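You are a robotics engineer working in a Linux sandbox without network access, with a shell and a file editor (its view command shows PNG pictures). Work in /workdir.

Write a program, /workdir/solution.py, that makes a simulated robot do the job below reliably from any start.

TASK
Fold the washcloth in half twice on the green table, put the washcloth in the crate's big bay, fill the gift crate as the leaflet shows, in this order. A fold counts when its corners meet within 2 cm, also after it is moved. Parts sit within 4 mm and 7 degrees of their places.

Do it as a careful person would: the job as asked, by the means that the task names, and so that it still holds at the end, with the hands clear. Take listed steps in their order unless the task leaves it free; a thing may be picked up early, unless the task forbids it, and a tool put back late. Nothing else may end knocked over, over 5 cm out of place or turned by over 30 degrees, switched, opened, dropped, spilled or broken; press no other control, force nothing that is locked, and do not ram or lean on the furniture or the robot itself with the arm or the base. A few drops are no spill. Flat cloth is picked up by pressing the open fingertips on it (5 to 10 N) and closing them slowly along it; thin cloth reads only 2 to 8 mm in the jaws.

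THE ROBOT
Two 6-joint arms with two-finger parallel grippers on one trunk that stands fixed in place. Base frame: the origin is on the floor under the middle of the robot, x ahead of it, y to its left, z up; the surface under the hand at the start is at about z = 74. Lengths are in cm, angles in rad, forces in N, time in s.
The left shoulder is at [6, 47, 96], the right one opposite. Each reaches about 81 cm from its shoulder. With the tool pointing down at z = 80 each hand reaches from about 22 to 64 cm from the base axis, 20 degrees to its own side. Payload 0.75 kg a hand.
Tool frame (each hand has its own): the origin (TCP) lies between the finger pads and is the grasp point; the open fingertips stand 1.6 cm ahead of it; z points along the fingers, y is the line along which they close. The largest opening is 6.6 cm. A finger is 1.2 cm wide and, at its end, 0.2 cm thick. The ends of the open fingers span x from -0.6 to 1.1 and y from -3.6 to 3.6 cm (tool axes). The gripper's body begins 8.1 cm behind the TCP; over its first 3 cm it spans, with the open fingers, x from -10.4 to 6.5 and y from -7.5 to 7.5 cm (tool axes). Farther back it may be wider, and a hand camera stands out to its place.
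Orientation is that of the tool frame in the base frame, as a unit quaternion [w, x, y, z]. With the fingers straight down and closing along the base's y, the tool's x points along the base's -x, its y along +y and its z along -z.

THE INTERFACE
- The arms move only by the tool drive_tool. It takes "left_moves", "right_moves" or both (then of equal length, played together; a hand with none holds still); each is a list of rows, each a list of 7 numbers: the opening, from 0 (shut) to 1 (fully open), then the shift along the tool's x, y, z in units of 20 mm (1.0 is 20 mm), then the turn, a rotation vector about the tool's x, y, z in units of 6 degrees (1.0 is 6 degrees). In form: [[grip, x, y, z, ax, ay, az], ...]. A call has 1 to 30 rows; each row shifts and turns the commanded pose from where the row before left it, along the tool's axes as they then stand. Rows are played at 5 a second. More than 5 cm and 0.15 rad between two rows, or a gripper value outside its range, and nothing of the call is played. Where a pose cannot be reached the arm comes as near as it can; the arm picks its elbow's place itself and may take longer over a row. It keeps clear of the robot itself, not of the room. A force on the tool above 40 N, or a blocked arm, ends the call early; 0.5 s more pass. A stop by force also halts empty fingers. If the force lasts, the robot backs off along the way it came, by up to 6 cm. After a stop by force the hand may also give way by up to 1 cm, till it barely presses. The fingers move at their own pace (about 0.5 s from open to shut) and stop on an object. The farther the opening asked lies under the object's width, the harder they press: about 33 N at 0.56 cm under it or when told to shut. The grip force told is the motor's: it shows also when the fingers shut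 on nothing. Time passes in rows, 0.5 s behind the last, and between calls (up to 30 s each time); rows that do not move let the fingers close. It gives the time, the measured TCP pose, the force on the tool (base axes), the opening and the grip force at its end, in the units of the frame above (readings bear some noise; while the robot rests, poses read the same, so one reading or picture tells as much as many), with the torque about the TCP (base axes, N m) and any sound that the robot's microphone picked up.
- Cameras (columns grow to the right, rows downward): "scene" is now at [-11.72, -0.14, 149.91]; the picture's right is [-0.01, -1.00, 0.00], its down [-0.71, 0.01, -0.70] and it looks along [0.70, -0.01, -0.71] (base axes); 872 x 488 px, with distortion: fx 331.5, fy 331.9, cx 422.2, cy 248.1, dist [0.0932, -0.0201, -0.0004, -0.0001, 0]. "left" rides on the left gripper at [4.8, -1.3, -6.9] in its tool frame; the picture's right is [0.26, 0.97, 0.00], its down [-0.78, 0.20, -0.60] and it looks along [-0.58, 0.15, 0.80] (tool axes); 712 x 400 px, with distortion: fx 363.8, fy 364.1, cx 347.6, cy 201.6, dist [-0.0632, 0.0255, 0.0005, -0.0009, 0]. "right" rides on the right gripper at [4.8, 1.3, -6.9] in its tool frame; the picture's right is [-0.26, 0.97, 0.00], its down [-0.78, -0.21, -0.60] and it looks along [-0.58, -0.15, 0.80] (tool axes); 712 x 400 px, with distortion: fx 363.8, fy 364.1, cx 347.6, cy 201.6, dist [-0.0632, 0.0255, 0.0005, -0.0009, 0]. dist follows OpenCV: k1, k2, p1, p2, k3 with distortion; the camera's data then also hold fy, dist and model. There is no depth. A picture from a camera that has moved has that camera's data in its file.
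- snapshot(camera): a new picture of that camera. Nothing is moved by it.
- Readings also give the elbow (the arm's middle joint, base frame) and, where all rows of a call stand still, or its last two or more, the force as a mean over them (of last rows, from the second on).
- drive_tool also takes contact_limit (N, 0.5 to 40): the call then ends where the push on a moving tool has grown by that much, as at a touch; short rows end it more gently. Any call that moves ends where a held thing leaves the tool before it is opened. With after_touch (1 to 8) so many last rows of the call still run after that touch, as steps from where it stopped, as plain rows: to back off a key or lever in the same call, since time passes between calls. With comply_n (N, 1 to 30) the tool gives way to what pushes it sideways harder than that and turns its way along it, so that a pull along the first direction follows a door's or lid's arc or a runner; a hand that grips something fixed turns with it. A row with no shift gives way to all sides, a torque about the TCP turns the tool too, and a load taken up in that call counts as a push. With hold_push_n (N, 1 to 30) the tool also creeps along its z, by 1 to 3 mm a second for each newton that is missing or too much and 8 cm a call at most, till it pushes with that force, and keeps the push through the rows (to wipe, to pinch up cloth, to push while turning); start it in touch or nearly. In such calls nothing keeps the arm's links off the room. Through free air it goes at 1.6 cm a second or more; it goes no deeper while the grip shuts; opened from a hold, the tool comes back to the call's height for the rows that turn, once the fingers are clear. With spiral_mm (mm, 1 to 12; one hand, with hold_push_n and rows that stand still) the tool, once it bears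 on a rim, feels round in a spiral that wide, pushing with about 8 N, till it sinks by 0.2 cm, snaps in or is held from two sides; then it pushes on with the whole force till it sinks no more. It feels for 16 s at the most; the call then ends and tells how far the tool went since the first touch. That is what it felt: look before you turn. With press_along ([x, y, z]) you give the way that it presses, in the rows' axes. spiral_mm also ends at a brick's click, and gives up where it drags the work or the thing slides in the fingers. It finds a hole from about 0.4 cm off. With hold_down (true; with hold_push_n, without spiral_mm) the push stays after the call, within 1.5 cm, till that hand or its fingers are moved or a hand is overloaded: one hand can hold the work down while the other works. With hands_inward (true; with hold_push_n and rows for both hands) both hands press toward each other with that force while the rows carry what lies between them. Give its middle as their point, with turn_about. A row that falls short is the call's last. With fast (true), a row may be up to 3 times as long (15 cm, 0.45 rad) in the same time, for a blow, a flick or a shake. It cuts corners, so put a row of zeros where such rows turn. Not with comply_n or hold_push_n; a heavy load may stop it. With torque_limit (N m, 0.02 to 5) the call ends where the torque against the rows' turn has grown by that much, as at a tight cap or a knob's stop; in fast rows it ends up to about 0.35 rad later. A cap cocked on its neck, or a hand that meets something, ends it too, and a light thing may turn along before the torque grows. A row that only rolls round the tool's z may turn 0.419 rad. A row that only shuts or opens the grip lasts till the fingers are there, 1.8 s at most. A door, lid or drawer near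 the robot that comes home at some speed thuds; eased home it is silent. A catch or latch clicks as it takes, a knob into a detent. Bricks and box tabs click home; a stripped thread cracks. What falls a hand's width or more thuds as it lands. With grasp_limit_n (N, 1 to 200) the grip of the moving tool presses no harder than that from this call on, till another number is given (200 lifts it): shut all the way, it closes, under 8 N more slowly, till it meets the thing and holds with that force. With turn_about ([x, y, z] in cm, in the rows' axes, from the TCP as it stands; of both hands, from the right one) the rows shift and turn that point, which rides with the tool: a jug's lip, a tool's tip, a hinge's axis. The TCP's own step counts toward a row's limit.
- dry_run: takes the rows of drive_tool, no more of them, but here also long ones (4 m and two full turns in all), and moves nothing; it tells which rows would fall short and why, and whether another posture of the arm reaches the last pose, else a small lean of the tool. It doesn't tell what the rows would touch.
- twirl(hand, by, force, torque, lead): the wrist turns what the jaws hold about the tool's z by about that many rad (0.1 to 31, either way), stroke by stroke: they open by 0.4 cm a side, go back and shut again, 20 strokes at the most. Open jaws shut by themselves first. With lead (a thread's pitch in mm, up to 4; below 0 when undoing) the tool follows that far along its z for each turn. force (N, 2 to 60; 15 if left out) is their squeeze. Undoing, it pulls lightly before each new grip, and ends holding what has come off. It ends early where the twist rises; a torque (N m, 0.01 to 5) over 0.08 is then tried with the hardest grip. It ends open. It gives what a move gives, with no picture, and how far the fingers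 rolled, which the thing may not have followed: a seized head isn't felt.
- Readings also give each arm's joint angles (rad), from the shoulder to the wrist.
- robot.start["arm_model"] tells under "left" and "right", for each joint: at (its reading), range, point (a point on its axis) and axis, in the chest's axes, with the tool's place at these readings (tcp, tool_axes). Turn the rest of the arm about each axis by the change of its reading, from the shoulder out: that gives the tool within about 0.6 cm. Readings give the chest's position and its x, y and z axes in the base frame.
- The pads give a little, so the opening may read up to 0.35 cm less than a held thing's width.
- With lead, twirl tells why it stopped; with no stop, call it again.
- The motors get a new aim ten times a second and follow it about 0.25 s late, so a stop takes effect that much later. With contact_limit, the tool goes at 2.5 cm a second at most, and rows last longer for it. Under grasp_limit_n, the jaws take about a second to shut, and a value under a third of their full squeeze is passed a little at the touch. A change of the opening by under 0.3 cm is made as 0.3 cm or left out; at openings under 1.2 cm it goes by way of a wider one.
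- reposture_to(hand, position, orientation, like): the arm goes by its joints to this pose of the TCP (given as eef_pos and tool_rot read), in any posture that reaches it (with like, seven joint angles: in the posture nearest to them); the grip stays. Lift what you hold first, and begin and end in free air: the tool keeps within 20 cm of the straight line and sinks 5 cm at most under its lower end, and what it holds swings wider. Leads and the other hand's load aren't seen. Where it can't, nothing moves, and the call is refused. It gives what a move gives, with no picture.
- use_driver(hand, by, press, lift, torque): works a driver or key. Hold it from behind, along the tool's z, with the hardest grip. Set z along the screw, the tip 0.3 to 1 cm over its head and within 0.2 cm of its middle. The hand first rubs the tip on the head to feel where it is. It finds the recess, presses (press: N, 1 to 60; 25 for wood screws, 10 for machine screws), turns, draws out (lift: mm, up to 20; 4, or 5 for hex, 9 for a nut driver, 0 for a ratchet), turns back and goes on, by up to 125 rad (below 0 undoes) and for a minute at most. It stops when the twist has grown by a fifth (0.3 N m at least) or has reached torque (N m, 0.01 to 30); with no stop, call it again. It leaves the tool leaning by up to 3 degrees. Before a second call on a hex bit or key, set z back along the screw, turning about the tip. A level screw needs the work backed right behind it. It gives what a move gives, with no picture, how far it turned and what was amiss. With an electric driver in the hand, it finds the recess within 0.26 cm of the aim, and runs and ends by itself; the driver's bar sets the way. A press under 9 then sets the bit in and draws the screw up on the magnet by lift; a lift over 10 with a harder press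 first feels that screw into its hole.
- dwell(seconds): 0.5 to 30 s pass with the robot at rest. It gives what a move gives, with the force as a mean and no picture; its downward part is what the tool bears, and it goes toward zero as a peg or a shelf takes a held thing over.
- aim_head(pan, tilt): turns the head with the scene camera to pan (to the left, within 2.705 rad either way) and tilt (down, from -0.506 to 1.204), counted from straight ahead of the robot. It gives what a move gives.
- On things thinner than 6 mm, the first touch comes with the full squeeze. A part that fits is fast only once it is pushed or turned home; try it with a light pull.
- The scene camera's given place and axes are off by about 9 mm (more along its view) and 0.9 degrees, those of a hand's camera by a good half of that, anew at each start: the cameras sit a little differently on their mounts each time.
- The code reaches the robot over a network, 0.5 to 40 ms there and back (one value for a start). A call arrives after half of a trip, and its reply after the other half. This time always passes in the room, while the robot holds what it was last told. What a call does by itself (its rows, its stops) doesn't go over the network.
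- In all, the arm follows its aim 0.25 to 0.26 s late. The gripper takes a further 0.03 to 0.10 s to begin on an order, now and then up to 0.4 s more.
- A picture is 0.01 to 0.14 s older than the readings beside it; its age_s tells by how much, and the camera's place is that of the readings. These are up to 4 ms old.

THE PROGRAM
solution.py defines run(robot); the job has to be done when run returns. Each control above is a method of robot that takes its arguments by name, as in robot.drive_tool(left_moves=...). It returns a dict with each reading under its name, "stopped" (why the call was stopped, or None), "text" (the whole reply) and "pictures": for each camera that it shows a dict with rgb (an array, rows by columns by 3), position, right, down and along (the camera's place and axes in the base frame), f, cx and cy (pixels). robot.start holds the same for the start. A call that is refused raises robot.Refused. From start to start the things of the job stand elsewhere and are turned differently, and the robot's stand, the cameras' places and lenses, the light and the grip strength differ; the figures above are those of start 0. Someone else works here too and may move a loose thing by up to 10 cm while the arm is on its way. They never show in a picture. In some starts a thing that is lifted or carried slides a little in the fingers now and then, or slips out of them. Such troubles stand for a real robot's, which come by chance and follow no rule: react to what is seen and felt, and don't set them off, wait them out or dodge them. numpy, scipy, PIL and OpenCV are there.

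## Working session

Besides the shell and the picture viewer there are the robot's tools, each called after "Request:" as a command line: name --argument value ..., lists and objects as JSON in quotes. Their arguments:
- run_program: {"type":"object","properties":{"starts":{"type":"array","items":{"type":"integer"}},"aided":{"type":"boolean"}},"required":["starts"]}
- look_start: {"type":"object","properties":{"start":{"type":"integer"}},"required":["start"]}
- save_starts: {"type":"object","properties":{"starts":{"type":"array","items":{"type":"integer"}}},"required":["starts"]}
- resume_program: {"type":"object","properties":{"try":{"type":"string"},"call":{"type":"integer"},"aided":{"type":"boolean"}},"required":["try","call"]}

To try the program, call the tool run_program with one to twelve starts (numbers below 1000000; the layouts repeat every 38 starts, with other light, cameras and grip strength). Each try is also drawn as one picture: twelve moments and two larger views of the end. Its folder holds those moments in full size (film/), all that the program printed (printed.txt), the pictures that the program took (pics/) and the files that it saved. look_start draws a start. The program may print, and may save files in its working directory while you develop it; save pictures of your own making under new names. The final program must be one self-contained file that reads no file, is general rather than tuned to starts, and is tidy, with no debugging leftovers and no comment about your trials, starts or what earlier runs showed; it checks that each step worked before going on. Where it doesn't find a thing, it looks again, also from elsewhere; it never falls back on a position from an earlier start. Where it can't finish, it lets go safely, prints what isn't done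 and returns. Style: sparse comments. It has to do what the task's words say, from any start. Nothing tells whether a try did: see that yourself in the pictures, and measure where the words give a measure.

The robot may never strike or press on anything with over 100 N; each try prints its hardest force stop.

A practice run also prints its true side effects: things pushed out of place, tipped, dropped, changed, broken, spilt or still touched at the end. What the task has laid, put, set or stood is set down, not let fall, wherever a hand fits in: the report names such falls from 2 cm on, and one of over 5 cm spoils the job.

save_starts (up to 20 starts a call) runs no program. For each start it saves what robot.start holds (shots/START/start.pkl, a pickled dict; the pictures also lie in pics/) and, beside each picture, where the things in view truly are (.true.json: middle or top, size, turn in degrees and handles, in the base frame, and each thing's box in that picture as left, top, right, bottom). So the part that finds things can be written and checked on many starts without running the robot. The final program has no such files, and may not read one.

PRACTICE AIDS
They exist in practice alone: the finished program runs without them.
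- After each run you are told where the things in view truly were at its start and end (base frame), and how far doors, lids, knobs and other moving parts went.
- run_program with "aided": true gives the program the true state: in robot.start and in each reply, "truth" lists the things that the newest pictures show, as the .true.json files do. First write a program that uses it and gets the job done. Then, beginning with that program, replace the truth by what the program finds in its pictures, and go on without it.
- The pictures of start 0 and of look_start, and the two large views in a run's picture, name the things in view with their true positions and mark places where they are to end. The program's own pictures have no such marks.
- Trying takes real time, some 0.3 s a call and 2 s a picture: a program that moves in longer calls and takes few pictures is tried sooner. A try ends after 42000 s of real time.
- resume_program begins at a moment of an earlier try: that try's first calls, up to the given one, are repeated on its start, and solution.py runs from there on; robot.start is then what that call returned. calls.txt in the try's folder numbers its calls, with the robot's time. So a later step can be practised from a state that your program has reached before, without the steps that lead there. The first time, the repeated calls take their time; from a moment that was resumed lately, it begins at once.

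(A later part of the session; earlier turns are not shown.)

View /workdir/runs/002_start1/pics/000_scene.png

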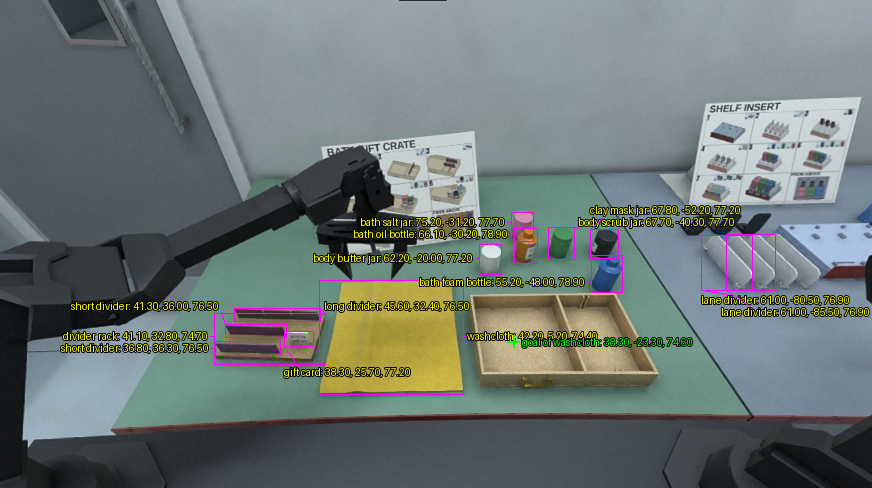

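```bash
cd /workdir; python3 -c "
import json,pickle
for s in range(40):
    T={}
    for c in ['scene','left','right']:
        t=json.load(open(f'shots/{s}/pics/000_{c}.true.json'))['things']
        cnt={}
        for x in t:
            n=x['name']; cnt[n]=cnt.get(n,0)+1
            T[(n,cnt[n])]=x
    d=pickle.load(open(f'shots/{s}/start.pkl','rb'))
    print('==',s,d['left_eef_pos'],d['right_eef_pos'],d['head pan, tilt'],d['chest position'],d['pictures']['scene']['position'], d['pictures']['scene']['f'])
    o=[]
    for (n,k),x in T.items():
        if n.startswith('lane'): continue
        o.append(f\"{n}:{x.get('centre',x.get('top'))} {x.get('yaw','')}\")
    print('  ','; '.join(o))
" | head -90
```

```text
== 0 [28.31, 5.5, 104.09] [28.82, -75.01, 97.09] [-0.016, 0.796] [0.01, -0.01, 96.01] [-1.1720e+01 -1.4000e-01  1.4991e+02] 331.5
   washcloth:[48.6, 6.9, 74.4] ; green table:[65.5, -3.0, 74.0] -90.0; crate's big bay:[38.3, -23.3, 74.6] -90.0; long divider:[42.2, 31.2, 76.5] -108.0; short divider:[38.9, 35.6, 76.5] -108.0; short divider:[34.6, 37.0, 76.5] -108.0; gift card:[33.6, 26.4, 77.2] -108.0; bath oil bottle:[68.2, -17.7, 78.9] -158.0; bath foam bottle:[60.2, -37.6, 78.9] 52.0; bath salt jar:[54.5, -25.8, 77.7] -105.0; body scrub jar:[79.8, -38.2, 77.7] 30.0; body butter jar:[56.4, -52.3, 77.2] 41.0; clay mask jar:[55.2, -18.2, 77.2] -180.0; divider rack:[37.9, 32.6, 74.7] -108.0
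== 1 [34.5, 7.13, 102.55] [29.85, -74.22, 100.81] [-0.03, 0.742] [0.0, 0.03, 96.0] [-11.44  -0.27 150.4 ] 373.5
   washcloth:[42.2, 5.2, 74.4] ; green table:[65.5, -3.0, 74.0] -90.0; crate's big bay:[38.3, -23.3, 74.6] -90.0; long divider:[45.6, 32.4, 76.5] -94.0; short divider:[41.3, 36.0, 76.5] -94.0; short divider:[36.8, 36.3, 76.5] -94.0; gift card:[38.3, 25.7, 77.2] -94.0; bath oil bottle:[66.1, -30.2, 78.9] -20.0; bath foam bottle:[55.2, -48.0, 78.9] 92.0; bath salt jar:[75.2, -31.2, 77.7] 9.0; body scrub jar:[67.7, -40.3, 77.7] 106.0; body butter jar:[62.2, -20.0, 77.2] 94.0; clay mask jar:[67.8, -52.2, 77.2] 135.0; divider rack:[41.1, 32.8, 74.7] -94.0
== 2 [34.98, 3.74, 95.68] [23.32, -78.46, 104.87] [-0.154, 1.019] [-0.02, 0.0, 96.0] [-13.27  -1.15 148.06] 283.2
   washcloth:[45.5, -4.0, 74.4] ; green table:[65.5, -13.0, 74.0] -90.0; crate's big bay:[38.3, -33.3, 74.6] -90.0; long divider:[49.1, 30.9, 76.5] -106.0; short divider:[45.7, 35.2, 76.5] -106.0; short divider:[41.3, 36.4, 76.5] -106.0; gift card:[40.7, 25.8, 77.2] -106.0; bath oil bottle:[53.6, -57.1, 78.9] -97.0; bath foam bottle:[53.4, -24.8, 78.9] -158.0; bath salt jar:[78.4, -44.5, 77.7] -5.0; body scrub jar:[53.7, -37.0, 77.7] -8.0; body butter jar:[64.5, -42.5, 77.2] 81.0; clay mask jar:[68.6, -57.8, 77.2] 36.0; divider rack:[44.8, 32.1, 74.7] -106.0
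== 3 [35.0, 3.5, 95.69] [25.37, -77.65, 102.89] [0.18, 1.025] [0.01, -0.0, 96.0] [-13.34   1.33 148.02] 382.7
   washcloth:[48.0, -3.7, 74.4] ; green table:[65.5, -13.0, 74.0] -90.0; crate's big bay:[38.3, -33.3, 74.6] -90.0; long divider:[49.7, 30.9, 76.5] -103.0; short divider:[46.0, 35.0, 76.5] -103.0; short divider:[41.6, 36.1, 76.5] -103.0; gift card:[41.5, 25.4, 77.2] -103.0; bath oil bottle:[64.2, -40.3, 78.9] -91.0; bath foam bottle:[64.7, -60.0, 78.9] 73.0; bath salt jar:[72.4, -41.8, 77.7] 24.0; body scrub jar:[69.4, -52.4, 77.7] 0.0; body butter jar:[61.0, -29.1, 77.2] -119.0; clay mask jar:[56.8, -40.6, 77.2] -102.0; divider rack:[45.3, 31.9, 74.7] -103.0
== 4 [34.95, 4.34, 101.69] [33.43, -25.05, 108.13] [-0.016, 0.819] [-0.0, 0.01, 96.0] [-1.1850e+01 -1.4000e-01  1.4971e+02] 334.3
   washcloth:[50.5, -4.2, 74.4] ; green table:[65.5, -13.0, 74.0] -90.0; crate's big bay:[38.3, -33.3, 74.6] -90.0; long divider:[44.8, 26.4, 76.5] -66.0; short divider:[39.3, 27.5, 76.5] -66.0; short divider:[35.2, 25.6, 76.5] -66.0; gift card:[41.6, 17.1, 77.2] -66.0; bath oil bottle:[69.8, -46.2, 78.9] -117.0; bath foam bottle:[53.4, -24.4, 78.9] -78.0; bath salt jar:[74.1, -35.8, 77.7] 129.0; body scrub jar:[54.3, -49.1, 77.7] -89.0; body butter jar:[64.6, -26.0, 77.2] -66.0; clay mask jar:[62.9, -36.8, 77.2] -95.0; divider rack:[40.7, 24.6, 74.7] -66.0; gift crate:[38.0, -40.0, 76.6] -90.0
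== 5 [33.99, 9.39, 100.02] [38.41, -24.55, 106.07] [-0.195, 0.942] [-0.01, 0.01, 95.99] [-12.78  -1.58 148.66] 356.8
   washcloth:[46.5, 0.1, 74.4] ; green table:[65.5, -8.0, 74.0] -90.0; crate's big bay:[38.3, -28.3, 74.6] -90.0; long divider:[40.1, 31.7, 76.5] -64.0; short divider:[34.6, 32.6, 76.5] -64.0; short divider:[30.6, 30.7, 76.5] -64.0; gift card:[37.2, 22.3, 77.2] -64.0; bath oil bottle:[67.8, -32.3, 78.9] -82.0; bath foam bottle:[69.7, -42.9, 78.9] 36.0; bath salt jar:[53.9, -19.5, 77.7] -65.0; body scrub jar:[54.1, -43.2, 77.7] 61.0; body butter jar:[64.9, -18.2, 77.2] -180.0; clay mask jar:[53.9, -28.8, 77.2] -22.0; divider rack:[36.0, 29.8, 74.7] -64.0; gift crate:[38.0, -35.0, 76.6] -90.0
== 6 [27.9, 7.33, 107.58] [39.2, -25.4, 105.13] [0.037, 0.946] [-0.01, 0.01, 95.99] [-12.67   0.29 148.63] 306.7
   washcloth:[45.0, -4.1, 74.4] ; green table:[65.5, -13.0, 74.0] -90.0; crate's big bay:[38.3, -33.3, 74.6] -90.0; long divider:[45.6, 27.2, 76.5] -81.0; short divider:[40.7, 29.6, 76.5] -81.0; short divider:[36.3, 28.9, 76.5] -81.0; gift card:[40.2, 19.0, 77.2] -81.0; bath oil bottle:[63.6, -42.4, 78.9] 56.0; bath foam bottle:[72.5, -35.4, 78.9] 96.0; bath salt jar:[65.4, -15.4, 77.7] -161.0; body scrub jar:[60.8, -34.3, 77.7] -88.0; body butter jar:[59.9, -25.0, 77.2] 120.0; clay mask jar:[53.3, -34.2, 77.2] 11.0; gift crate:[38.0, -40.0, 76.6] -90.0; divider rack:[41.2, 26.5, 74.7] -81.0
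== 7 [27.83, 7.56, 104.57] [46.23, -34.05, 98.85] [-0.171, 1.021] [0.01, 0.0, 95.99] [-13.3   -1.27 148.05] 296.1
   washcloth:[44.1, 5.8, 74.4] ; green table:[65.5, -3.0, 74.0] -90.0; crate's big bay:[38.3, -23.3, 74.6] -90.0; long divider:[42.9, 42.4, 76.5] -65.0; short divider:[37.5, 43.5, 76.5] -65.0; short divider:[33.4, 41.6, 76.5] -65.0; gift card:[39.8, 33.1, 77.2] -65.0; bath oil bottle:[61.0, -46.8, 78.9] -49.0; bath foam bottle:[70.5, -36.5, 78.9] 21.0; bath salt jar:[56.7, -24.8, 77.7] 173.0; body scrub jar:[59.0, -14.4, 77.7] -98.0; body butter jar:[57.5, -37.6, 77.2] 106.0; clay mask jar:[66.8, -24.6, 77.2] 41.0; gift crate:[38.0, -30.0, 76.6] -90.0
== 8 [28.28, 5.65, 104.58] [28.45, -75.6, 107.26] [-0.068, 1.021] [-0.01, 0.02, 96.0] [-13.22  -0.51 148.04] 284.7
   washcloth:[43.4, 5.8, 74.4] ; green table:[65.5, -3.0, 74.0] -90.0; crate's big bay:[38.3, -23.3, 74.6] -90.0; long divider:[44.2, 35.7, 76.5] -120.0; short divider:[41.9, 40.7, 76.5] -120.0; short divider:[38.0, 42.9, 76.5] -120.0; gift card:[34.8, 32.8, 77.2] -120.0; bath oil bottle:[61.7, -36.9, 78.9] -88.0; bath foam bottle:[65.6, -24.9, 78.9] 24.0; bath salt jar:[69.8, -35.6, 77.7] 72.0; body scrub jar:[53.9, -38.2, 77.7] -33.0; body butter jar:[67.2, -45.0, 77.2] 36.0; clay mask jar:[59.3, -13.4, 77.2] -96.0
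== 9 [27.88, 7.31, 107.97] [46.65, -34.07, 100.29] [-0.113, 0.916] [0.01, 0.03, 95.99] [-12.51  -0.94 148.87] 399.9
   washcloth:[52.3, 4.3, 74.4] ; green table:[65.5, -3.0, 74.0] -90.0; crate's big bay:[38.3, -23.3, 74.6] -90.0; long divider:[36.9, 36.0, 76.5] -105.0; short divider:[33.4, 40.3, 76.5] -105.0; short divider:[29.0, 41.5, 76.5] -105.0; gift card:[28.6, 30.8, 77.2] -105.0; bath oil bottle:[73.2, -49.4, 78.9] 125.0; bath foam bottle:[61.6, -18.1, 78.9] -129.0; bath salt jar:[66.3, -39.8, 77.7] -68.0; body scrub jar:[55.2, -39.1, 77.7] -110.0; body butter jar:[55.4, -27.1, 77.2] -136.0; clay mask jar:[65.3, -30.4, 77.2] -25.0; gift crate:[38.0, -30.0, 76.6] -90.0; divider rack:[32.5, 37.2, 74.7] -105.0
== 10 [32.81, 13.07, 99.85] [29.83, -74.4, 103.03] [-0.044, 0.929] [-0.0, 0.02, 96.0] [-12.55  -0.36 148.78] 292.6
   washcloth:[47.7, 7.1, 74.4] ; green table:[65.5, -3.0, 74.0] -90.0; crate's big bay:[38.3, -23.3, 74.6] -90.0; long divider:[44.6, 31.0, 76.5] -108.0; short divider:[41.3, 35.4, 76.5] -108.0; short divider:[37.1, 36.8, 76.5] -108.0; gift card:[36.0, 26.2, 77.2] -108.0; bath oil bottle:[61.0, -31.3, 78.9] -81.0; bath foam bottle:[68.8, -22.4, 78.9] -72.0; bath salt jar:[57.5, -16.3, 77.7] -69.0; body scrub jar:[61.5, -44.0, 77.7] -80.0; body butter jar:[72.8, -34.3, 77.2] 57.0; clay mask jar:[53.5, -24.6, 77.2] 78.0; divider rack:[40.3, 32.4, 74.7] -108.0
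== 11 [33.3, 11.62, 101.33] [28.71, -75.19, 101.5] [0.096, 0.986] [0.0, 0.01, 95.99] [-12.98   0.74 148.3 ] 345.0
   washcloth:[46.0, 6.9, 74.4] ; green table:[65.5, -3.0, 74.0] -90.0; crate's big bay:[38.3, -23.3, 74.6] -90.0; long divider:[35.2, 32.0, 76.5] -90.0; short divider:[30.7, 35.2, 76.5] -90.0; short divider:[26.2, 35.2, 76.5] -90.0; gift card:[28.5, 24.8, 77.2] -90.0; bath oil bottle:[74.8, -46.2, 78.9] -163.0; bath foam bottle:[54.2, -16.1, 78.9] -13.0; bath salt jar:[71.3, -34.8, 77.7] -109.0; body scrub jar:[55.1, -47.7, 77.7] -110.0; body butter jar:[64.4, -18.0, 77.2] -11.0; clay mask jar:[57.1, -38.5, 77.2] -167.0; divider rack:[30.7, 32.0, 74.7] -90.0
== 12 [38.53, 15.85, 95.84] [30.06, -74.17, 104.13] [-0.075, 0.859] [0.0, 0.03, 96.0] [-12.11  -0.66 149.36] 367.3
   washcloth:[46.5, 5.2, 74.4] ; green table:[65.5, -3.0, 74.0] -90.0; crate's big bay:[38.3, -23.3, 74.6] -90.0; long divider:[45.5, 40.8, 76.5] -107.0; short divider:[42.2, 45.2, 76.5] -107.0; short divider:[37.9, 46.6, 76.5] -107.0; gift card:[37.0, 36.0, 77.2] -107.0; bath oil bottle:[62.8, -43.8, 78.9] -6.0; bath foam bottle:[69.9, -30.2, 78.9] -87.0; bath salt jar:[74.6, -40.0, 77.7] 157.0; body scrub jar:[54.3, -24.4, 77.7] 146.0; body butter jar:[54.6, -12.9, 77.2] 4.0; clay mask jar:[65.1, -21.7, 77.2] -82.0; divider rack:[41.2, 42.2, 74.7] -107.0
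== 13 [33.33, 11.4, 98.47] [28.41, -75.46, 101.69] [-0.047, 0.754] [-0.01, 0.0, 96.02] [-11.51  -0.43 150.28] 317.2
   washcloth:[52.4, 5.3, 74.4] ; green table:[65.5, -3.0, 74.0] -90.0; crate's big bay:[38.3, -23.3, 74.6] -90.0; long divider:[49.8, 31.9, 76.5] -89.0; short divider:[45.2, 35.0, 76.5] -89.0; short divider:[40.7, 34.9, 76.5] -89.0; gift card:[43.3, 24.6, 77.2] -89.0; bath oil bottle:[62.1, -36.8, 78.9] -119.0; bath foam bottle:[75.0, -27.6, 78.9] 42.0; bath salt jar:[66.0, -48.0, 77.7] 166.0; body scrub jar:[54.4, -47.2, 77.7] 54.0; body butter jar:[61.8, -21.2, 77.2] 112.0; clay mask jar:[73.5, -37.4, 77.2] 175.0; divider rack:[45.3, 31.8, 74.7] -89.0
== 14 [28.15, 6.5, 107.97] [37.43, -18.39, 100.41] [-0.161, 0.775] [-0.0, -0.01, 95.98] [-11.73  -1.47 150.1 ] 321.0
   washcloth:[40.6, 7.0, 74.4] ; green table:[65.5, -3.0, 74.0] -90.0; crate's big bay:[38.3, -23.3, 74.6] -90.0; long divider:[38.8, 35.3, 76.5] -59.0; short divider:[33.3, 35.7, 76.5] -59.0; short divider:[29.4, 33.4, 76.5] -59.0; gift card:[36.8, 25.7, 77.2] -59.0; bath oil bottle:[58.4, -38.6, 78.9] 176.0; bath foam bottle:[59.2, -47.2, 78.9] 171.0; bath salt jar:[64.5, -13.5, 77.7] -125.0; body scrub jar:[62.3, -23.5, 77.7] 150.0; body butter jar:[53.4, -20.8, 77.2] -75.0; clay mask jar:[71.8, -46.3, 77.2] -25.0; gift crate:[38.0, -30.0, 76.6] -90.0; divider rack:[34.9, 33.0, 74.7] -59.0
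== 15 [26.82, 10.86, 107.49] [30.01, -74.13, 101.57] [0.044, 0.934] [-0.01, 0.01, 96.0] [-12.58   0.35 148.73] 309.8
   washcloth:[41.7, 5.4, 74.4] ; green table:[65.5, -3.0, 74.0] -90.0; crate's big bay:[38.3, -23.3, 74.6] -90.0; long divider:[36.5, 33.0, 76.5] -87.0; short divider:[31.8, 36.0, 76.5] -87.0; short divider:[27.3, 35.7, 76.5] -87.0; gift card:[30.2, 25.5, 77.2] -87.0; bath oil bottle:[70.1, -33.4, 78.9] 177.0; bath foam bottle:[64.5, -51.7, 78.9] -120.0; bath salt jar:[55.1, -22.5, 77.7] 51.0; body scrub jar:[56.5, -43.9, 77.7] -79.0; body butter jar:[66.1, -19.9, 77.2] 173.0; clay mask jar:[73.6, -43.0, 77.2] 152.0; divider rack:[32.0, 32.8, 74.7] -87.0
== 16 [34.32, 7.86, 99.94] [46.23, -37.95, 99.45] [0.194, 0.71] [-0.0, 0.0, 96.0] [-11.45   1.81 150.69] 334.0
   washcloth:[50.6, 1.2, 74.4] ; green table:[70.5, -8.0, 74.0] -90.0; crate's big bay:[43.3, -28.3, 74.6] -90.0; long divider:[44.8, 35.7, 76.5] -50.0; short divider:[39.3, 35.3, 76.5] -50.0; short divider:[35.8, 32.5, 76.5] -50.0; gift card:[44.2, 25.9, 77.2] -50.0; bath oil bottle:[77.5, -48.6, 78.9] -37.0; bath foam bottle:[69.6, -20.3, 78.9] 150.0; bath salt jar:[71.3, -36.4, 77.7] 25.0; body scrub jar:[66.2, -48.6, 77.7] -169.0; body butter jar:[61.9, -28.6, 77.2] -96.0; clay mask jar:[62.4, -36.4, 77.2] -102.0; gift crate:[43.0, -35.0, 76.6] -90.0; divider rack:[41.3, 32.9, 74.7] -50.0
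== 17 [34.37, 7.75, 100.78] [29.18, -74.88, 103.37] [-0.147, 0.929] [0.0, 0.01, 96.01] [-12.63  -1.19 148.76] 333.2
   washcloth:[40.4, 3.9, 74.4] ; green table:[65.5, -3.0, 74.0] -90.0; crate's big bay:[38.3, -23.3, 74.6] -90.0; long divider:[46.3, 37.1, 76.5] -115.0; short divider:[43.5, 41.9, 76.5] -115.0; short divider:[39.5, 43.8, 76.5] -115.0; gift card:[37.1, 33.4, 77.2] -115.0; bath oil bottle:[71.6, -49.0, 78.9] 128.0; bath foam bottle:[59.5, -47.2, 78.9] 89.0; bath salt jar:[69.1, -34.9, 77.7] -129.0; body scrub jar:[54.9, -54.2, 77.7] -99.0; body butter jar:[56.3, -23.1, 77.2] -170.0; clay mask jar:[69.3, -21.6, 77.2] -15.0; divider rack:[42.2, 39.0, 74.7] -115.0; gift leaflet:[72.9, 10.2, 87.3] -91.0
== 18 [35.09, 3.0, 101.19] [39.07, -31.39, 101.77] [-0.229, 0.916] [0.0, -0.01, 96.0] [-12.67  -1.88 148.87] 334.0
   washcloth:[44.8, 1.3, 74.4] ; green table:[65.5, -8.0, 74.0] -90.0; crate's big bay:[38.3, -28.3, 74.6] -90.0; long divider:[47.2, 33.4, 76.5] -94.0; short divider:[42.9, 36.9, 76.5] -94.0; short divider:[38.4, 37.2, 76.5] -94.0; gift card:[40.0, 26.7, 77.2] -94.0; bath oil bottle:[61.2, -41.7, 78.9] -34.0; bath foam bottle:[62.5, -22.3, 78.9] -63.0; bath salt jar:[55.4, -53.5, 77.7] -9.0; body scrub jar:[80.7, -40.8, 77.7] 47.0; body butter jar:[54.4, -23.4, 77.2] 180.0; clay mask jar:[64.0, -33.2, 77.2] 14.0; gift crate:[38.0, -35.0, 76.6] -90.0; divider rack:[42.7, 33.7, 74.7] -94.0
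== 19 [33.47, 11.13, 103.24] [28.4, -75.43, 100.68] [0.058, 1.025] [0.0, 0.01, 95.99] [-13.23   0.42 148.02] 365.7
   washcloth:[42.4, 6.2, 74.4] ; green table:[65.5, -3.0, 74.0] -90.0; crate's big bay:[38.3, -23.3, 74.6] -90.0; long divider:[44.6, 37.1, 76.5] -55.0; short divider:[39.1, 37.1, 76.5] -55.0; short divider:[35.4, 34.5, 76.5] -55.0; gift card:[43.3, 27.4, 77.2] -55.0; bath oil bottle:[72.3, -46.7, 78.9] 131.0; bath foam bottle:[60.9, -18.0, 78.9] 154.0; bath salt jar:[65.5, -27.9, 77.7] -113.0; body scrub jar:[57.5, -41.0, 77.7] -82.0; body butter jar:[75.8, -37.5, 77.2] -140.0; clay mask jar:[57.9, -30.1, 77.2] 91.0; divider rack:[40.9, 34.5, 74.7] -55.0
== 20 [27.37, 9.3, 107.89] [34.83, -23.01, 108.18] [-0.084, 0.862] [-0.0, -0.0, 95.98] [-12.14  -0.72 149.33] 400.3
   washcloth:[45.9, 6.7, 74.4] ; green table:[65.5, -3.0, 74.0] -90.0; crate's big bay:[38.3, -23.3, 74.6] -90.0; long divider:[43.2, 33.7, 76.5] -70.0; short divider:[37.9, 35.1, 76.5] -70.0; short divider:[33.7, 33.5, 76.5] -70.0; gift card:[39.4, 24.6, 77.2] -70.0; bath oil bottle:[71.5, -27.4, 78.9] -86.0; bath foam bottle:[52.9, -38.7, 78.9] -7.0; bath salt jar:[61.2, -17.3, 77.7] -144.0; body scrub jar:[51.7, -52.1, 77.7] 165.0; body butter jar:[56.2, -27.7, 77.2] -59.0; clay mask jar:[63.3, -37.9, 77.2] -173.0; gift crate:[38.0, -30.0, 76.6] -90.0; divider rack:[39.0, 32.1, 74.7] -70.0
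== 21 [27.26, 9.45, 107.51] [29.91, -74.17, 100.58] [-0.024, 0.918] [0.02, -0.01, 96.0] [-12.47  -0.2  148.86] 388.8
   washcloth:[51.9, 6.9, 74.4] ; green table:[65.5, -3.0, 74.0] -90.0; crate's big bay:[38.3, -23.3, 74.6] -90.0; long divider:[39.1, 37.0, 76.5] -64.0; short divider:[33.6, 37.9, 76.5] -64.0; short divider:[29.6, 35.9, 76.5] -64.0; gift card:[36.3, 27.6, 77.2] -64.0; bath oil bottle:[71.6, -35.2, 78.9] -99.0; bath foam bottle:[65.4, -22.9, 78.9] 82.0; bath salt jar:[57.4, -34.5, 77.7] -71.0; body scrub jar:[58.3, -45.8, 77.7] -144.0; body butter jar:[62.3, -13.2, 77.2] -163.0; clay mask jar:[69.1, -49.1, 77.2] -63.0; divider rack:[35.1, 35.0, 74.7] -64.0
== 22 [34.84, 4.9, 95.77] [33.46, -24.95, 108.95] [-0.164, 0.838] [0.01, 0.01, 96.01] [-12.08  -1.44 149.54] 344.3
   washcloth:[49.3, -3.6, 74.4] ; green table:[65.5, -13.0, 74.0] -90.0; crate's big bay:[38.3, -33.3, 74.6] -90.0; long divider:[36.4, 27.9, 76.5] -101.0; short divider:[32.6, 31.9, 76.5] -101.0; short divider:[28.2, 32.7, 76.5] -101.0; gift card:[28.5, 22.0, 77.2] -101.0; bath oil bottle:[59.9, -41.3, 78.9] 122.0; bath foam bottle:[54.7, -24.3, 78.9] -126.0; bath salt jar:[61.4, -50.5, 77.7] 163.0; body scrub jar:[72.2, -50.0, 77.7] 180.0; body butter jar:[62.5, -30.7, 77.2] 4.0; clay mask jar:[73.9, -35.3, 77.2] -101.0; divider rack:[32.0, 28.7, 74.7] -101.0; gift crate:[38.0, -40.0, 76.6] -90.0
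== 23 [33.77, 10.26, 103.93] [31.35, -16.25, 107.82] [-0.14, 0.962] [-0.02, 0.01, 96.02] [-12.85  -1.1  148.5 ] 313.6
   washcloth:[47.7, 6.7, 74.4] ; green table:[65.5, -3.0, 74.0] -90.0; crate's big bay:[38.3, -23.3, 74.6] -90.0; long divider:[39.7, 35.6, 76.5] -94.0; short divider:[35.4, 39.1, 76.5] -94.0; short divider:[30.9, 39.4, 76.5] -94.0; gift card:[32.5, 28.8, 77.2] -94.0; bath oil bottle:[75.0, -41.2, 78.9] -146.0; bath foam bottle:[57.5, -16.3, 78.9] 65.0; bath salt jar:[75.2, -30.1, 77.7] -88.0; body scrub jar:[55.4, -39.1, 77.7] 115.0; body butter jar:[54.2, -51.4, 77.2] 145.0; clay mask jar:[53.4, -27.6, 77.2] -83.0; gift crate:[38.0, -30.0, 76.6] -90.0; divider rack:[35.2, 35.9, 74.7] -94.0
== 24 [33.62, 10.67, 103.46] [30.16, -74.21, 107.93] [0.044, 0.93] [0.01, -0.01, 96.0] [-12.56   0.35 148.76] 345.5
   washcloth:[49.2, 5.5, 74.4] ; green table:[65.5, -3.0, 74.0] -90.0; crate's big bay:[38.3, -23.3, 74.6] -90.0; long divider:[43.2, 34.3, 76.5] -115.0; short divider:[40.5, 39.1, 76.5] -115.0; short divider:[36.4, 41.1, 76.5] -115.0; gift card:[34.1, 30.7, 77.2] -115.0; bath oil bottle:[58.1, -41.8, 78.9] -51.0; bath foam bottle:[70.1, -35.9, 78.9] 2.0; bath salt jar:[61.8, -17.0, 77.7] 1.0; body scrub jar:[69.2, -26.1, 77.7] 60.0; body butter jar:[54.7, -23.3, 77.2] -86.0; clay mask jar:[59.1, -30.8, 77.2] 101.0; divider rack:[39.1, 36.3, 74.7] -115.0
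== 25 [35.02, 3.58, 98.53] [32.43, -32.05, 105.69] [-0.086, 0.81] [0.0, -0.0, 95.99] [-11.83  -0.76 149.79] 400.8
   washcloth:[47.4, -3.1, 74.4] ; green table:[65.5, -13.0, 74.0] -90.0; crate's big bay:[38.3, -33.3, 74.6] -90.0; long divider:[39.4, 29.5, 76.5] -58.0; short divider:[33.8, 29.8, 76.5] -58.0; short divider:[30.0, 27.4, 76.5] -58.0; gift card:[37.5, 19.8, 77.2] -58.0; bath oil bottle:[77.4, -44.0, 78.9] 175.0; bath foam bottle:[66.0, -32.4, 78.9] -144.0; bath salt jar:[53.6, -49.1, 77.7] 129.0; body scrub jar:[63.7, -50.8, 77.7] 89.0; body butter jar:[53.7, -27.4, 77.2] 116.0; clay mask jar:[54.6, -40.3, 77.2] -157.0; gift crate:[38.0, -40.0, 76.6] -90.0; divider rack:[35.5, 27.1, 74.7] -58.0; gift leaflet:[76.8, 0.3, 87.3] -96.0
== 26 [34.91, 4.21, 95.73] [41.43, -32.49, 103.74] [0.0, 0.925] [0.01, -0.0, 96.01] [-1.252e+01  1.000e-02  1.488e+02] 378.8
   washcloth:[44.5, -5.7, 74.4] ; green table:[65.5, -13.0, 74.0] -90.0; crate's big bay:[38.3, -33.3, 74.6] -90.0; long divider:[40.3, 28.5, 76.5] -86.0; short divider:[35.6, 31.4, 76.5] -86.0; short divider:[31.1, 31.0, 76.5] -86.0; gift card:[34.1, 20.8, 77.2] -86.0; bath oil bottle:[66.7, -34.1, 78.9] -150.0; bath foam bottle:[65.0, -25.6, 78.9] 150.0; bath salt jar:[75.6, -42.3, 77.7] 21.0; body scrub jar:[56.0, -50.1, 77.7] -22.0; body butter jar:[58.2, -34.7, 77.2] -111.0; clay mask jar:[66.9, -46.7, 77.2] 20.0; gift crate:[38.0, -40.0, 76.6] -90.0; divider rack:[35.8, 28.2, 74.7] -86.0
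== 27 [34.44, 7.41, 100.38] [31.12, -16.73, 106.23] [0.031, 0.852] [0.0, -0.0, 96.01] [-12.05   0.28 149.42] 319.7
   washcloth:[46.8, 6.9, 74.4] ; green table:[65.5, -3.0, 74.0] -90.0; crate's big bay:[38.3, -23.3, 74.6] -90.0; long divider:[49.5, 31.2, 76.5] -108.0; short divider:[46.2, 35.6, 76.5] -108.0; short divider:[41.9, 37.0, 76.5] -108.0; gift card:[40.9, 26.4, 77.2] -108.0; bath oil bottle:[65.8, -50.3, 78.9] 148.0; bath foam bottle:[66.1, -8.0, 78.9] 111.0; bath salt jar:[56.0, -38.0, 77.7] 125.0; body scrub jar:[79.1, -39.1, 77.7] 106.0; body butter jar:[62.8, -26.6, 77.2] 171.0; clay mask jar:[61.7, -18.3, 77.2] -77.0; gift crate:[38.0, -30.0, 76.6] -90.0; divider rack:[45.2, 32.6, 74.7] -108.0
== 28 [32.89, 12.84, 99.62] [30.88, -73.17, 97.16] [0.038, 1.028] [-0.01, -0.0, 95.99] [-13.25   0.29 148.  ] 316.6
   washcloth:[42.9, 5.4, 74.4] ; green table:[65.5, -3.0, 74.0] -90.0; crate's big bay:[38.3, -23.3, 74.6] -90.0; long divider:[49.3, 39.6, 76.5] -110.0; short divider:[46.1, 44.1, 76.5] -110.0; short divider:[41.9, 45.6, 76.5] -110.0; gift card:[40.6, 35.0, 77.2] -110.0; bath oil bottle:[69.5, -40.0, 78.9] -178.0; bath foam bottle:[61.9, -33.8, 78.9] 31.0; bath salt jar:[70.2, -23.8, 77.7] 34.0; body scrub jar:[54.1, -43.0, 77.7] 10.0; body butter jar:[57.2, -14.3, 77.2] 14.0; clay mask jar:[53.5, -31.6, 77.2] -19.0; divider rack:[45.1, 41.1, 74.7] -110.0
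== 29 [33.74, 10.15, 100.93] [30.54, -73.6, 100.69] [0.058, 0.929] [-0.01, 0.01, 96.02] [-12.56   0.47 148.76] 356.5
   washcloth:[50.2, 6.2, 74.4] ; green table:[65.5, -3.0, 74.0] -90.0; crate's big bay:[38.3, -23.3, 74.6] -90.0; long divider:[42.2, 33.0, 76.5] -122.0; short divider:[40.1, 38.1, 76.5] -122.0; short divider:[36.3, 40.5, 76.5] -122.0; gift card:[32.7, 30.5, 77.2] -122.0; bath oil bottle:[72.3, -37.7, 78.9] -147.0; bath foam bottle:[71.1, -29.5, 78.9] -14.0; bath salt jar:[65.2, -18.4, 77.7] 125.0; body scrub jar:[64.7, -46.7, 77.7] -64.0; body butter jar:[56.4, -16.6, 77.2] -49.0; clay mask jar:[56.2, -28.7, 77.2] -105.0; divider rack:[38.4, 35.4, 74.7] -122.0
== 30 [34.42, 7.46, 102.45] [28.68, -75.24, 101.18] [-0.117, 0.977] [0.01, 0.0, 96.0] [-12.94  -0.91 148.38] 349.1
   washcloth:[44.9, 4.8, 74.4] ; green table:[65.5, -3.0, 74.0] -90.0; crate's big bay:[38.3, -23.3, 74.6] -90.0; long divider:[38.3, 32.0, 76.5] -101.0; short divider:[34.4, 36.0, 76.5] -101.0; short divider:[30.0, 36.8, 76.5] -101.0; gift card:[30.3, 26.2, 77.2] -101.0; bath oil bottle:[55.4, -43.9, 78.9] -177.0; bath foam bottle:[56.4, -28.4, 78.9] -174.0; bath salt jar:[53.2, -35.7, 77.7] -93.0; body scrub jar:[72.4, -15.8, 77.7] 7.0; body butter jar:[59.5, -16.9, 77.2] 83.0; clay mask jar:[73.1, -24.1, 77.2] 49.0; divider rack:[33.8, 32.8, 74.7] -101.0
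== 31 [34.27, 8.15, 103.7] [44.35, -30.45, 101.02] [-0.005, 0.937] [0.01, -0.02, 95.99] [-1.2610e+01 -3.0000e-02  1.4869e+02] 371.9
   washcloth:[46.5, 5.1, 74.4] ; green table:[65.5, -3.0, 74.0] -90.0; crate's big bay:[38.3, -23.3, 74.6] -90.0; long divider:[39.0, 33.4, 76.5] -102.0; short divider:[35.3, 37.5, 76.5] -102.0; short divider:[30.9, 38.5, 76.5] -102.0; gift card:[30.9, 27.8, 77.2] -102.0; bath oil bottle:[72.3, -29.0, 78.9] -168.0; bath foam bottle:[54.7, -14.9, 78.9] 13.0; bath salt jar:[56.4, -49.6, 77.7] -79.0; body scrub jar:[76.7, -38.7, 77.7] -112.0; body butter jar:[64.1, -18.9, 77.2] -160.0; clay mask jar:[53.5, -23.4, 77.2] 159.0; gift crate:[38.0, -30.0, 76.6] -90.0; divider rack:[34.6, 34.4, 74.7] -102.0
== 32 [33.2, 11.82, 101.58] [34.78, -23.13, 105.97] [-0.162, 0.867] [0.01, 0.01, 96.0] [-12.25  -1.38 149.28] 318.0
   washcloth:[48.4, 6.8, 74.4] ; green table:[65.5, -3.0, 74.0] -90.0; crate's big bay:[38.3, -23.3, 74.6] -90.0; long divider:[39.1, 32.1, 76.5] -118.0; short divider:[36.7, 37.1, 76.5] -118.0; short divider:[32.7, 39.2, 76.5] -118.0; gift card:[29.9, 28.9, 77.2] -118.0; bath oil bottle:[67.5, -38.0, 78.9] -176.0; bath foam bottle:[66.2, -24.1, 78.9] -124.0; bath salt jar:[56.3, -16.6, 77.7] 2.0; body scrub jar:[75.4, -43.5, 77.7] -17.0; body butter jar:[53.8, -27.3, 77.2] -74.0; clay mask jar:[58.2, -35.6, 77.2] 31.0; gift crate:[38.0, -30.0, 76.6] -90.0; divider rack:[35.2, 34.2, 74.7] -118.0
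== 33 [34.72, 6.07, 98.01] [26.28, -76.98, 100.87] [-0.014, 0.756] [-0.0, 0.0, 95.99] [-1.1500e+01 -1.4000e-01  1.5028e+02] 325.0
   washcloth:[47.9, 0.6, 74.4] ; green table:[70.5, -8.0, 74.0] -90.0; crate's big bay:[43.3, -28.3, 74.6] -90.0; long divider:[42.7, 27.0, 76.5] -85.0; short divider:[37.9, 29.8, 76.5] -85.0; short divider:[33.5, 29.4, 76.5] -85.0; gift card:[36.7, 19.2, 77.2] -85.0; bath oil bottle:[76.4, -52.7, 78.9] -46.0; bath foam bottle:[62.2, -45.4, 78.9] -86.0; bath salt jar:[75.2, -39.9, 77.7] -126.0; body scrub jar:[66.0, -33.8, 77.7] 144.0; body butter jar:[59.9, -21.9, 77.2] -65.0; clay mask jar:[71.1, -20.1, 77.2] 122.0; divider rack:[38.2, 26.6, 74.7] -85.0
== 34 [32.44, 14.06, 105.65] [44.82, -28.41, 98.74] [-0.087, 0.944] [0.01, -0.02, 96.01] [-12.68  -0.7  148.64] 388.9
   washcloth:[43.7, 4.9, 74.4] ; green table:[65.5, -3.0, 74.0] -90.0; crate's big bay:[38.3, -23.3, 74.6] -90.0; long divider:[49.4, 33.0, 76.5] -92.0; short divider:[45.1, 36.4, 76.5] -92.0; short divider:[40.6, 36.6, 76.5] -92.0; gift card:[42.4, 26.1, 77.2] -92.0; bath oil bottle:[73.3, -37.2, 78.9] -86.0; bath foam bottle:[56.6, -49.0, 78.9] 97.0; bath salt jar:[68.7, -28.6, 77.7] -140.0; body scrub jar:[69.3, -51.5, 77.7] 133.0; body butter jar:[55.0, -13.6, 77.2] -135.0; clay mask jar:[60.0, -30.4, 77.2] 102.0; gift crate:[38.0, -30.0, 76.6] -90.0; divider rack:[44.9, 33.2, 74.7] -92.0
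== 35 [34.56, 6.73, 101.4] [35.58, -31.61, 104.84] [-0.218, 0.806] [0.02, -0.0, 95.99] [-12.    -1.94 149.81] 345.8
   washcloth:[39.1, -0.1, 74.4] ; green table:[65.5, -8.0, 74.0] -90.0; crate's big bay:[38.3, -28.3, 74.6] -90.0; long divider:[44.1, 36.7, 76.5] -89.0; short divider:[39.5, 39.8, 76.5] -89.0; short divider:[35.0, 39.8, 76.5] -89.0; gift card:[37.5, 29.4, 77.2] -89.0; bath oil bottle:[66.5, -39.5, 78.9] 171.0; bath foam bottle:[57.2, -18.6, 78.9] -148.0; bath salt jar:[54.0, -51.8, 77.7] -37.0; body scrub jar:[58.2, -41.3, 77.7] -171.0; body butter jar:[57.2, -31.4, 77.2] 154.0; clay mask jar:[66.5, -27.9, 77.2] -107.0; gift crate:[38.0, -35.0, 76.6] -90.0; divider rack:[39.6, 36.6, 74.7] -89.0
== 36 [27.41, 9.2, 105.9] [30.09, -74.01, 101.32] [-0.122, 0.902] [0.02, 0.01, 96.01] [-12.43  -1.01 148.99] 337.2
   washcloth:[47.7, 4.8, 74.4] ; green table:[65.5, -3.0, 74.0] -90.0; crate's big bay:[38.3, -23.3, 74.6] -90.0; long divider:[47.6, 38.2, 76.5] -71.0; short divider:[42.3, 39.8, 76.5] -71.0; short divider:[38.1, 38.3, 76.5] -71.0; gift card:[43.6, 29.2, 77.2] -71.0; bath oil bottle:[75.2, -42.9, 78.9] 33.0; bath foam bottle:[67.7, -17.9, 78.9] 82.0; bath salt jar:[65.8, -10.3, 77.7] 4.0; body scrub jar:[59.2, -36.3, 77.7] -22.0; body butter jar:[69.1, -32.4, 77.2] -99.0; clay mask jar:[57.3, -17.2, 77.2] -152.0
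== 37 [34.82, 4.97, 95.8] [34.58, -23.35, 98.49] [0.049, 0.703] [-0.0, -0.02, 95.99] [-11.25   0.47 150.76] 298.1
   washcloth:[50.8, 3.9, 74.4] ; green table:[65.5, -3.0, 74.0] -90.0; crate's big bay:[38.3, -23.3, 74.6] -90.0; long divider:[46.0, 37.0, 76.5] -95.0; short divider:[41.8, 40.6, 76.5] -95.0; short divider:[37.3, 41.0, 76.5] -95.0; gift card:[38.7, 30.4, 77.2] -95.0; bath oil bottle:[53.9, -50.1, 78.9] -19.0; bath foam bottle:[67.9, -11.6, 78.9] 15.0; bath salt jar:[69.6, -43.3, 77.7] -5.0; body scrub jar:[55.7, -19.5, 77.7] -147.0; body butter jar:[62.9, -34.1, 77.2] 149.0; clay mask jar:[65.0, -23.5, 77.2] 123.0; gift crate:[38.0, -30.0, 76.6] -90.0; divider rack:[41.5, 37.4, 74.7] -95.0
== 38 [28.12, 6.62, 108.16] [31.67, -15.55, 106.61] [-0.077, 0.775] [0.0, 0.02, 96.0] [-11.63  -0.7  150.1 ] 357.5
   washcloth:[48.6, 6.9, 74.4] ; green table:[65.5, -3.0, 74.0] -90.0; crate's big bay:[38.3, -23.3, 74.6] -90.0; long divider:[42.2, 31.2, 76.5] -108.0; short divider:[38.9, 35.6, 76.5] -108.0; short divider:[34.6, 37.0, 76.5] -108.0; gift card:[33.6, 26.4, 77.2] -108.0; bath oil bottle:[68.2, -17.7, 78.9] -158.0; bath foam bottle:[60.1, -37.6, 78.9] 52.0; bath salt jar:[54.5, -25.8, 77.7] -105.0; body scrub jar:[79.7, -38.3, 77.7] 30.0; body butter jar:[56.4, -52.3, 77.2] 41.0; clay mask jar:[55.2, -18.2, 77.2] -180.0; gift crate:[38.0, -30.0, 76.6] -90.0; divider rack:[37.9, 32.6, 74.7] -108.0
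== 39 [27.7, 8.21, 107.68] [29.88, -74.22, 101.32] [-0.03, 0.74] [-0.0, 0.0, 96.01] [-11.43  -0.28 150.42] 350.2
   washcloth:[42.2, 5.2, 74.4] ; green table:[65.5, -3.0, 74.0] -90.0; crate's big bay:[38.3, -23.3, 74.6] -90.0; long divider:[45.6, 32.4, 76.5] -94.0; short divider:[41.3, 36.0, 76.5] -94.0; short divider:[36.8, 36.3, 76.5] -94.0; gift card:[38.3, 25.7, 77.2] -94.0; bath oil bottle:[66.1, -30.2, 78.9] -20.0; bath foam bottle:[55.2, -48.0, 78.9] 92.0; bath salt jar:[75.2, -31.2, 77.7] 9.0; body scrub jar:[67.7, -40.3, 77.7] 106.0; body butter jar:[62.2, -20.0, 77.2] 94.0; clay mask jar:[67.8, -52.2, 77.2] 135.0; divider rack:[41.1, 32.8, 74.7] -94.0
```

```bash
cd /workdir; mkdir -p tmp; python3 -c "
import cv2,numpy as np
ims=[]
for s in range(12):
    im=cv2.imread(f'shots/{s}/pics/000_scene.png')
    ims.append(im[60:440,160:720])
rows=[np.hstack(ims[i*3:i*3+3]) for i in range(4)]
cv2.imwrite('tmp/m.png',np.vstack(rows))
"
```

```text
(no output)
```

View /workdir/tmp/m.png

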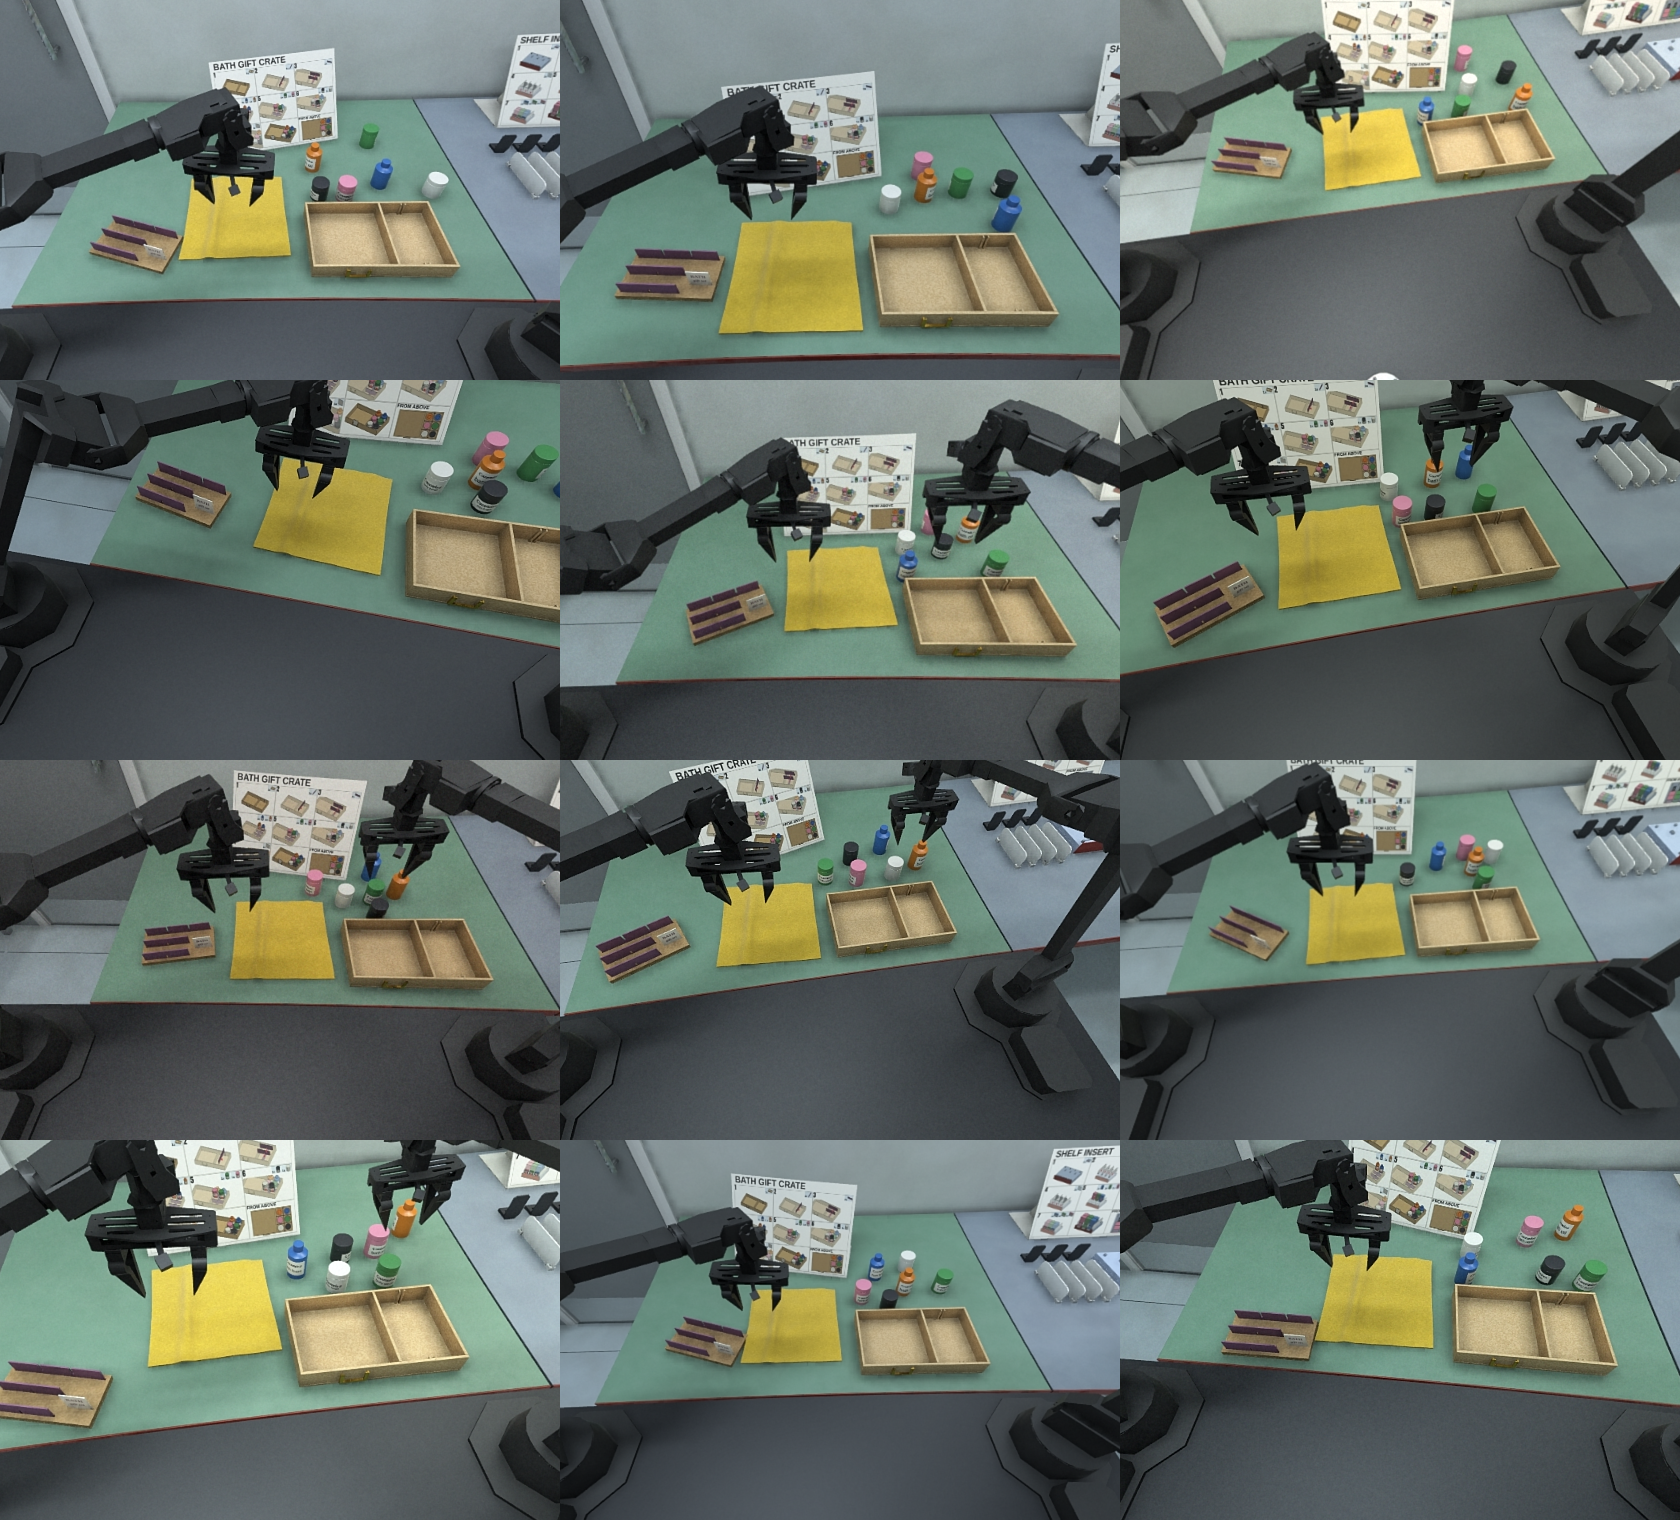

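```bash
cd /workdir; cat > lib0.py <<'EOF'
import numpy as np, cv2, time, pickle
from scipy.spatial.transform import Rotation as Rot

def qmat(q):
    return Rot.from_quat([q[1],q[2],q[3],q[0]]).as_matrix()
def matq(R):
    x,y,z,w=Rot.from_matrix(R).as_quat(); return [w,x,y,z]
DOWN=np.diag([-1.,1.,-1.])
def Rz(a): return Rot.from_euler('z',a,degrees=True).as_matrix()
def Ry(a): return Rot.from_euler('y',a,degrees=True).as_matrix()
def Rx(a): return Rot.from_euler('x',a,degrees=True).as_matrix()
class B:
    def __init__(s,robot):
        s.r=robot; s.last=robot.start
        s.cmd={h:(np.array(robot.start[h+'_eef_pos']),qmat(robot.start[h+'_tool_rot'])) for h in('left','right')}
        s.g={'left':1.,'right':1.}
    def pose(s,h): return np.array(s.last[h+'_eef_pos']),qmat(s.last[h+'_tool_rot'])
    def rows(s,h,p,R,step=4.,rs=.13,g=None):
        p0,R0=s.cmd[h]
        rv=Rot.from_matrix(R0.T@R).as_rotvec()
        n=int(max(1,np.ceil(np.linalg.norm(p-p0)/step),np.ceil(np.linalg.norm(rv)/rs)))
        out=[]; Rc=R0
        for i in range(n):
            d=Rc.T@((p-p0)/n)/2
            out.append([s.g[h] if g is None else g,*d,*(rv/n/np.radians(6))])
            Rc=Rc@Rot.from_rotvec(rv/n).as_matrix()
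        return [[float(v) for v in r] for r in out]
    def go(s,h,p,R,step=4.,**k):
        p=np.array(p,float)
        rows=s.rows(h,p,R,step)
        for i in range(0,len(rows),30):
            s.last=s.r.drive_tool(**{h+'_moves':rows[i:i+30]},**k)
        s.cmd[h]=(p,R)
        pp,RR=s.pose(h)
        print('go',h,np.round(p,2),'err',np.round(pp-p,2),np.round(np.degrees(Rot.from_matrix(RR@R.T).as_rotvec()),2),s.last['stopped'],s.last[h+'_wrist_force'],list(s.last.get('pictures',{})))
        return s.last
EOF
cat lib0.py > solution.py; cat >> solution.py <<'EOF'
def run(robot):
    b=B(robot)
    print([m for m in dir(robot) if not m.startswith('_')])
    r=b.go('left',[40,12,100],DOWN)
    print(r['text'])
    print(r.keys())
    r=robot.snapshot(camera='left'); print(r['text']); print(r.keys())
    b.go('left',[45,12,98],Ry(-35)@DOWN)
    r=robot.snapshot(camera='left')
    b.go('left',[54,10,92],Ry(-40)@DOWN)
    r=robot.snapshot(camera='left')
    b.go('left',[40,35,105],DOWN)
    r=robot.snapshot(camera='left')
    r=robot.snapshot(camera='scene')
    b.go('right',[32,-33,95],DOWN)
    r=robot.snapshot(camera='right')
    b.go('right',[36,-40,85],DOWN)
    r=robot.snapshot(camera='right')
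    b.go('right',[50,-35,100],DOWN)
    r=robot.snapshot(camera='right')
EOF
```

```text
(no output)
```

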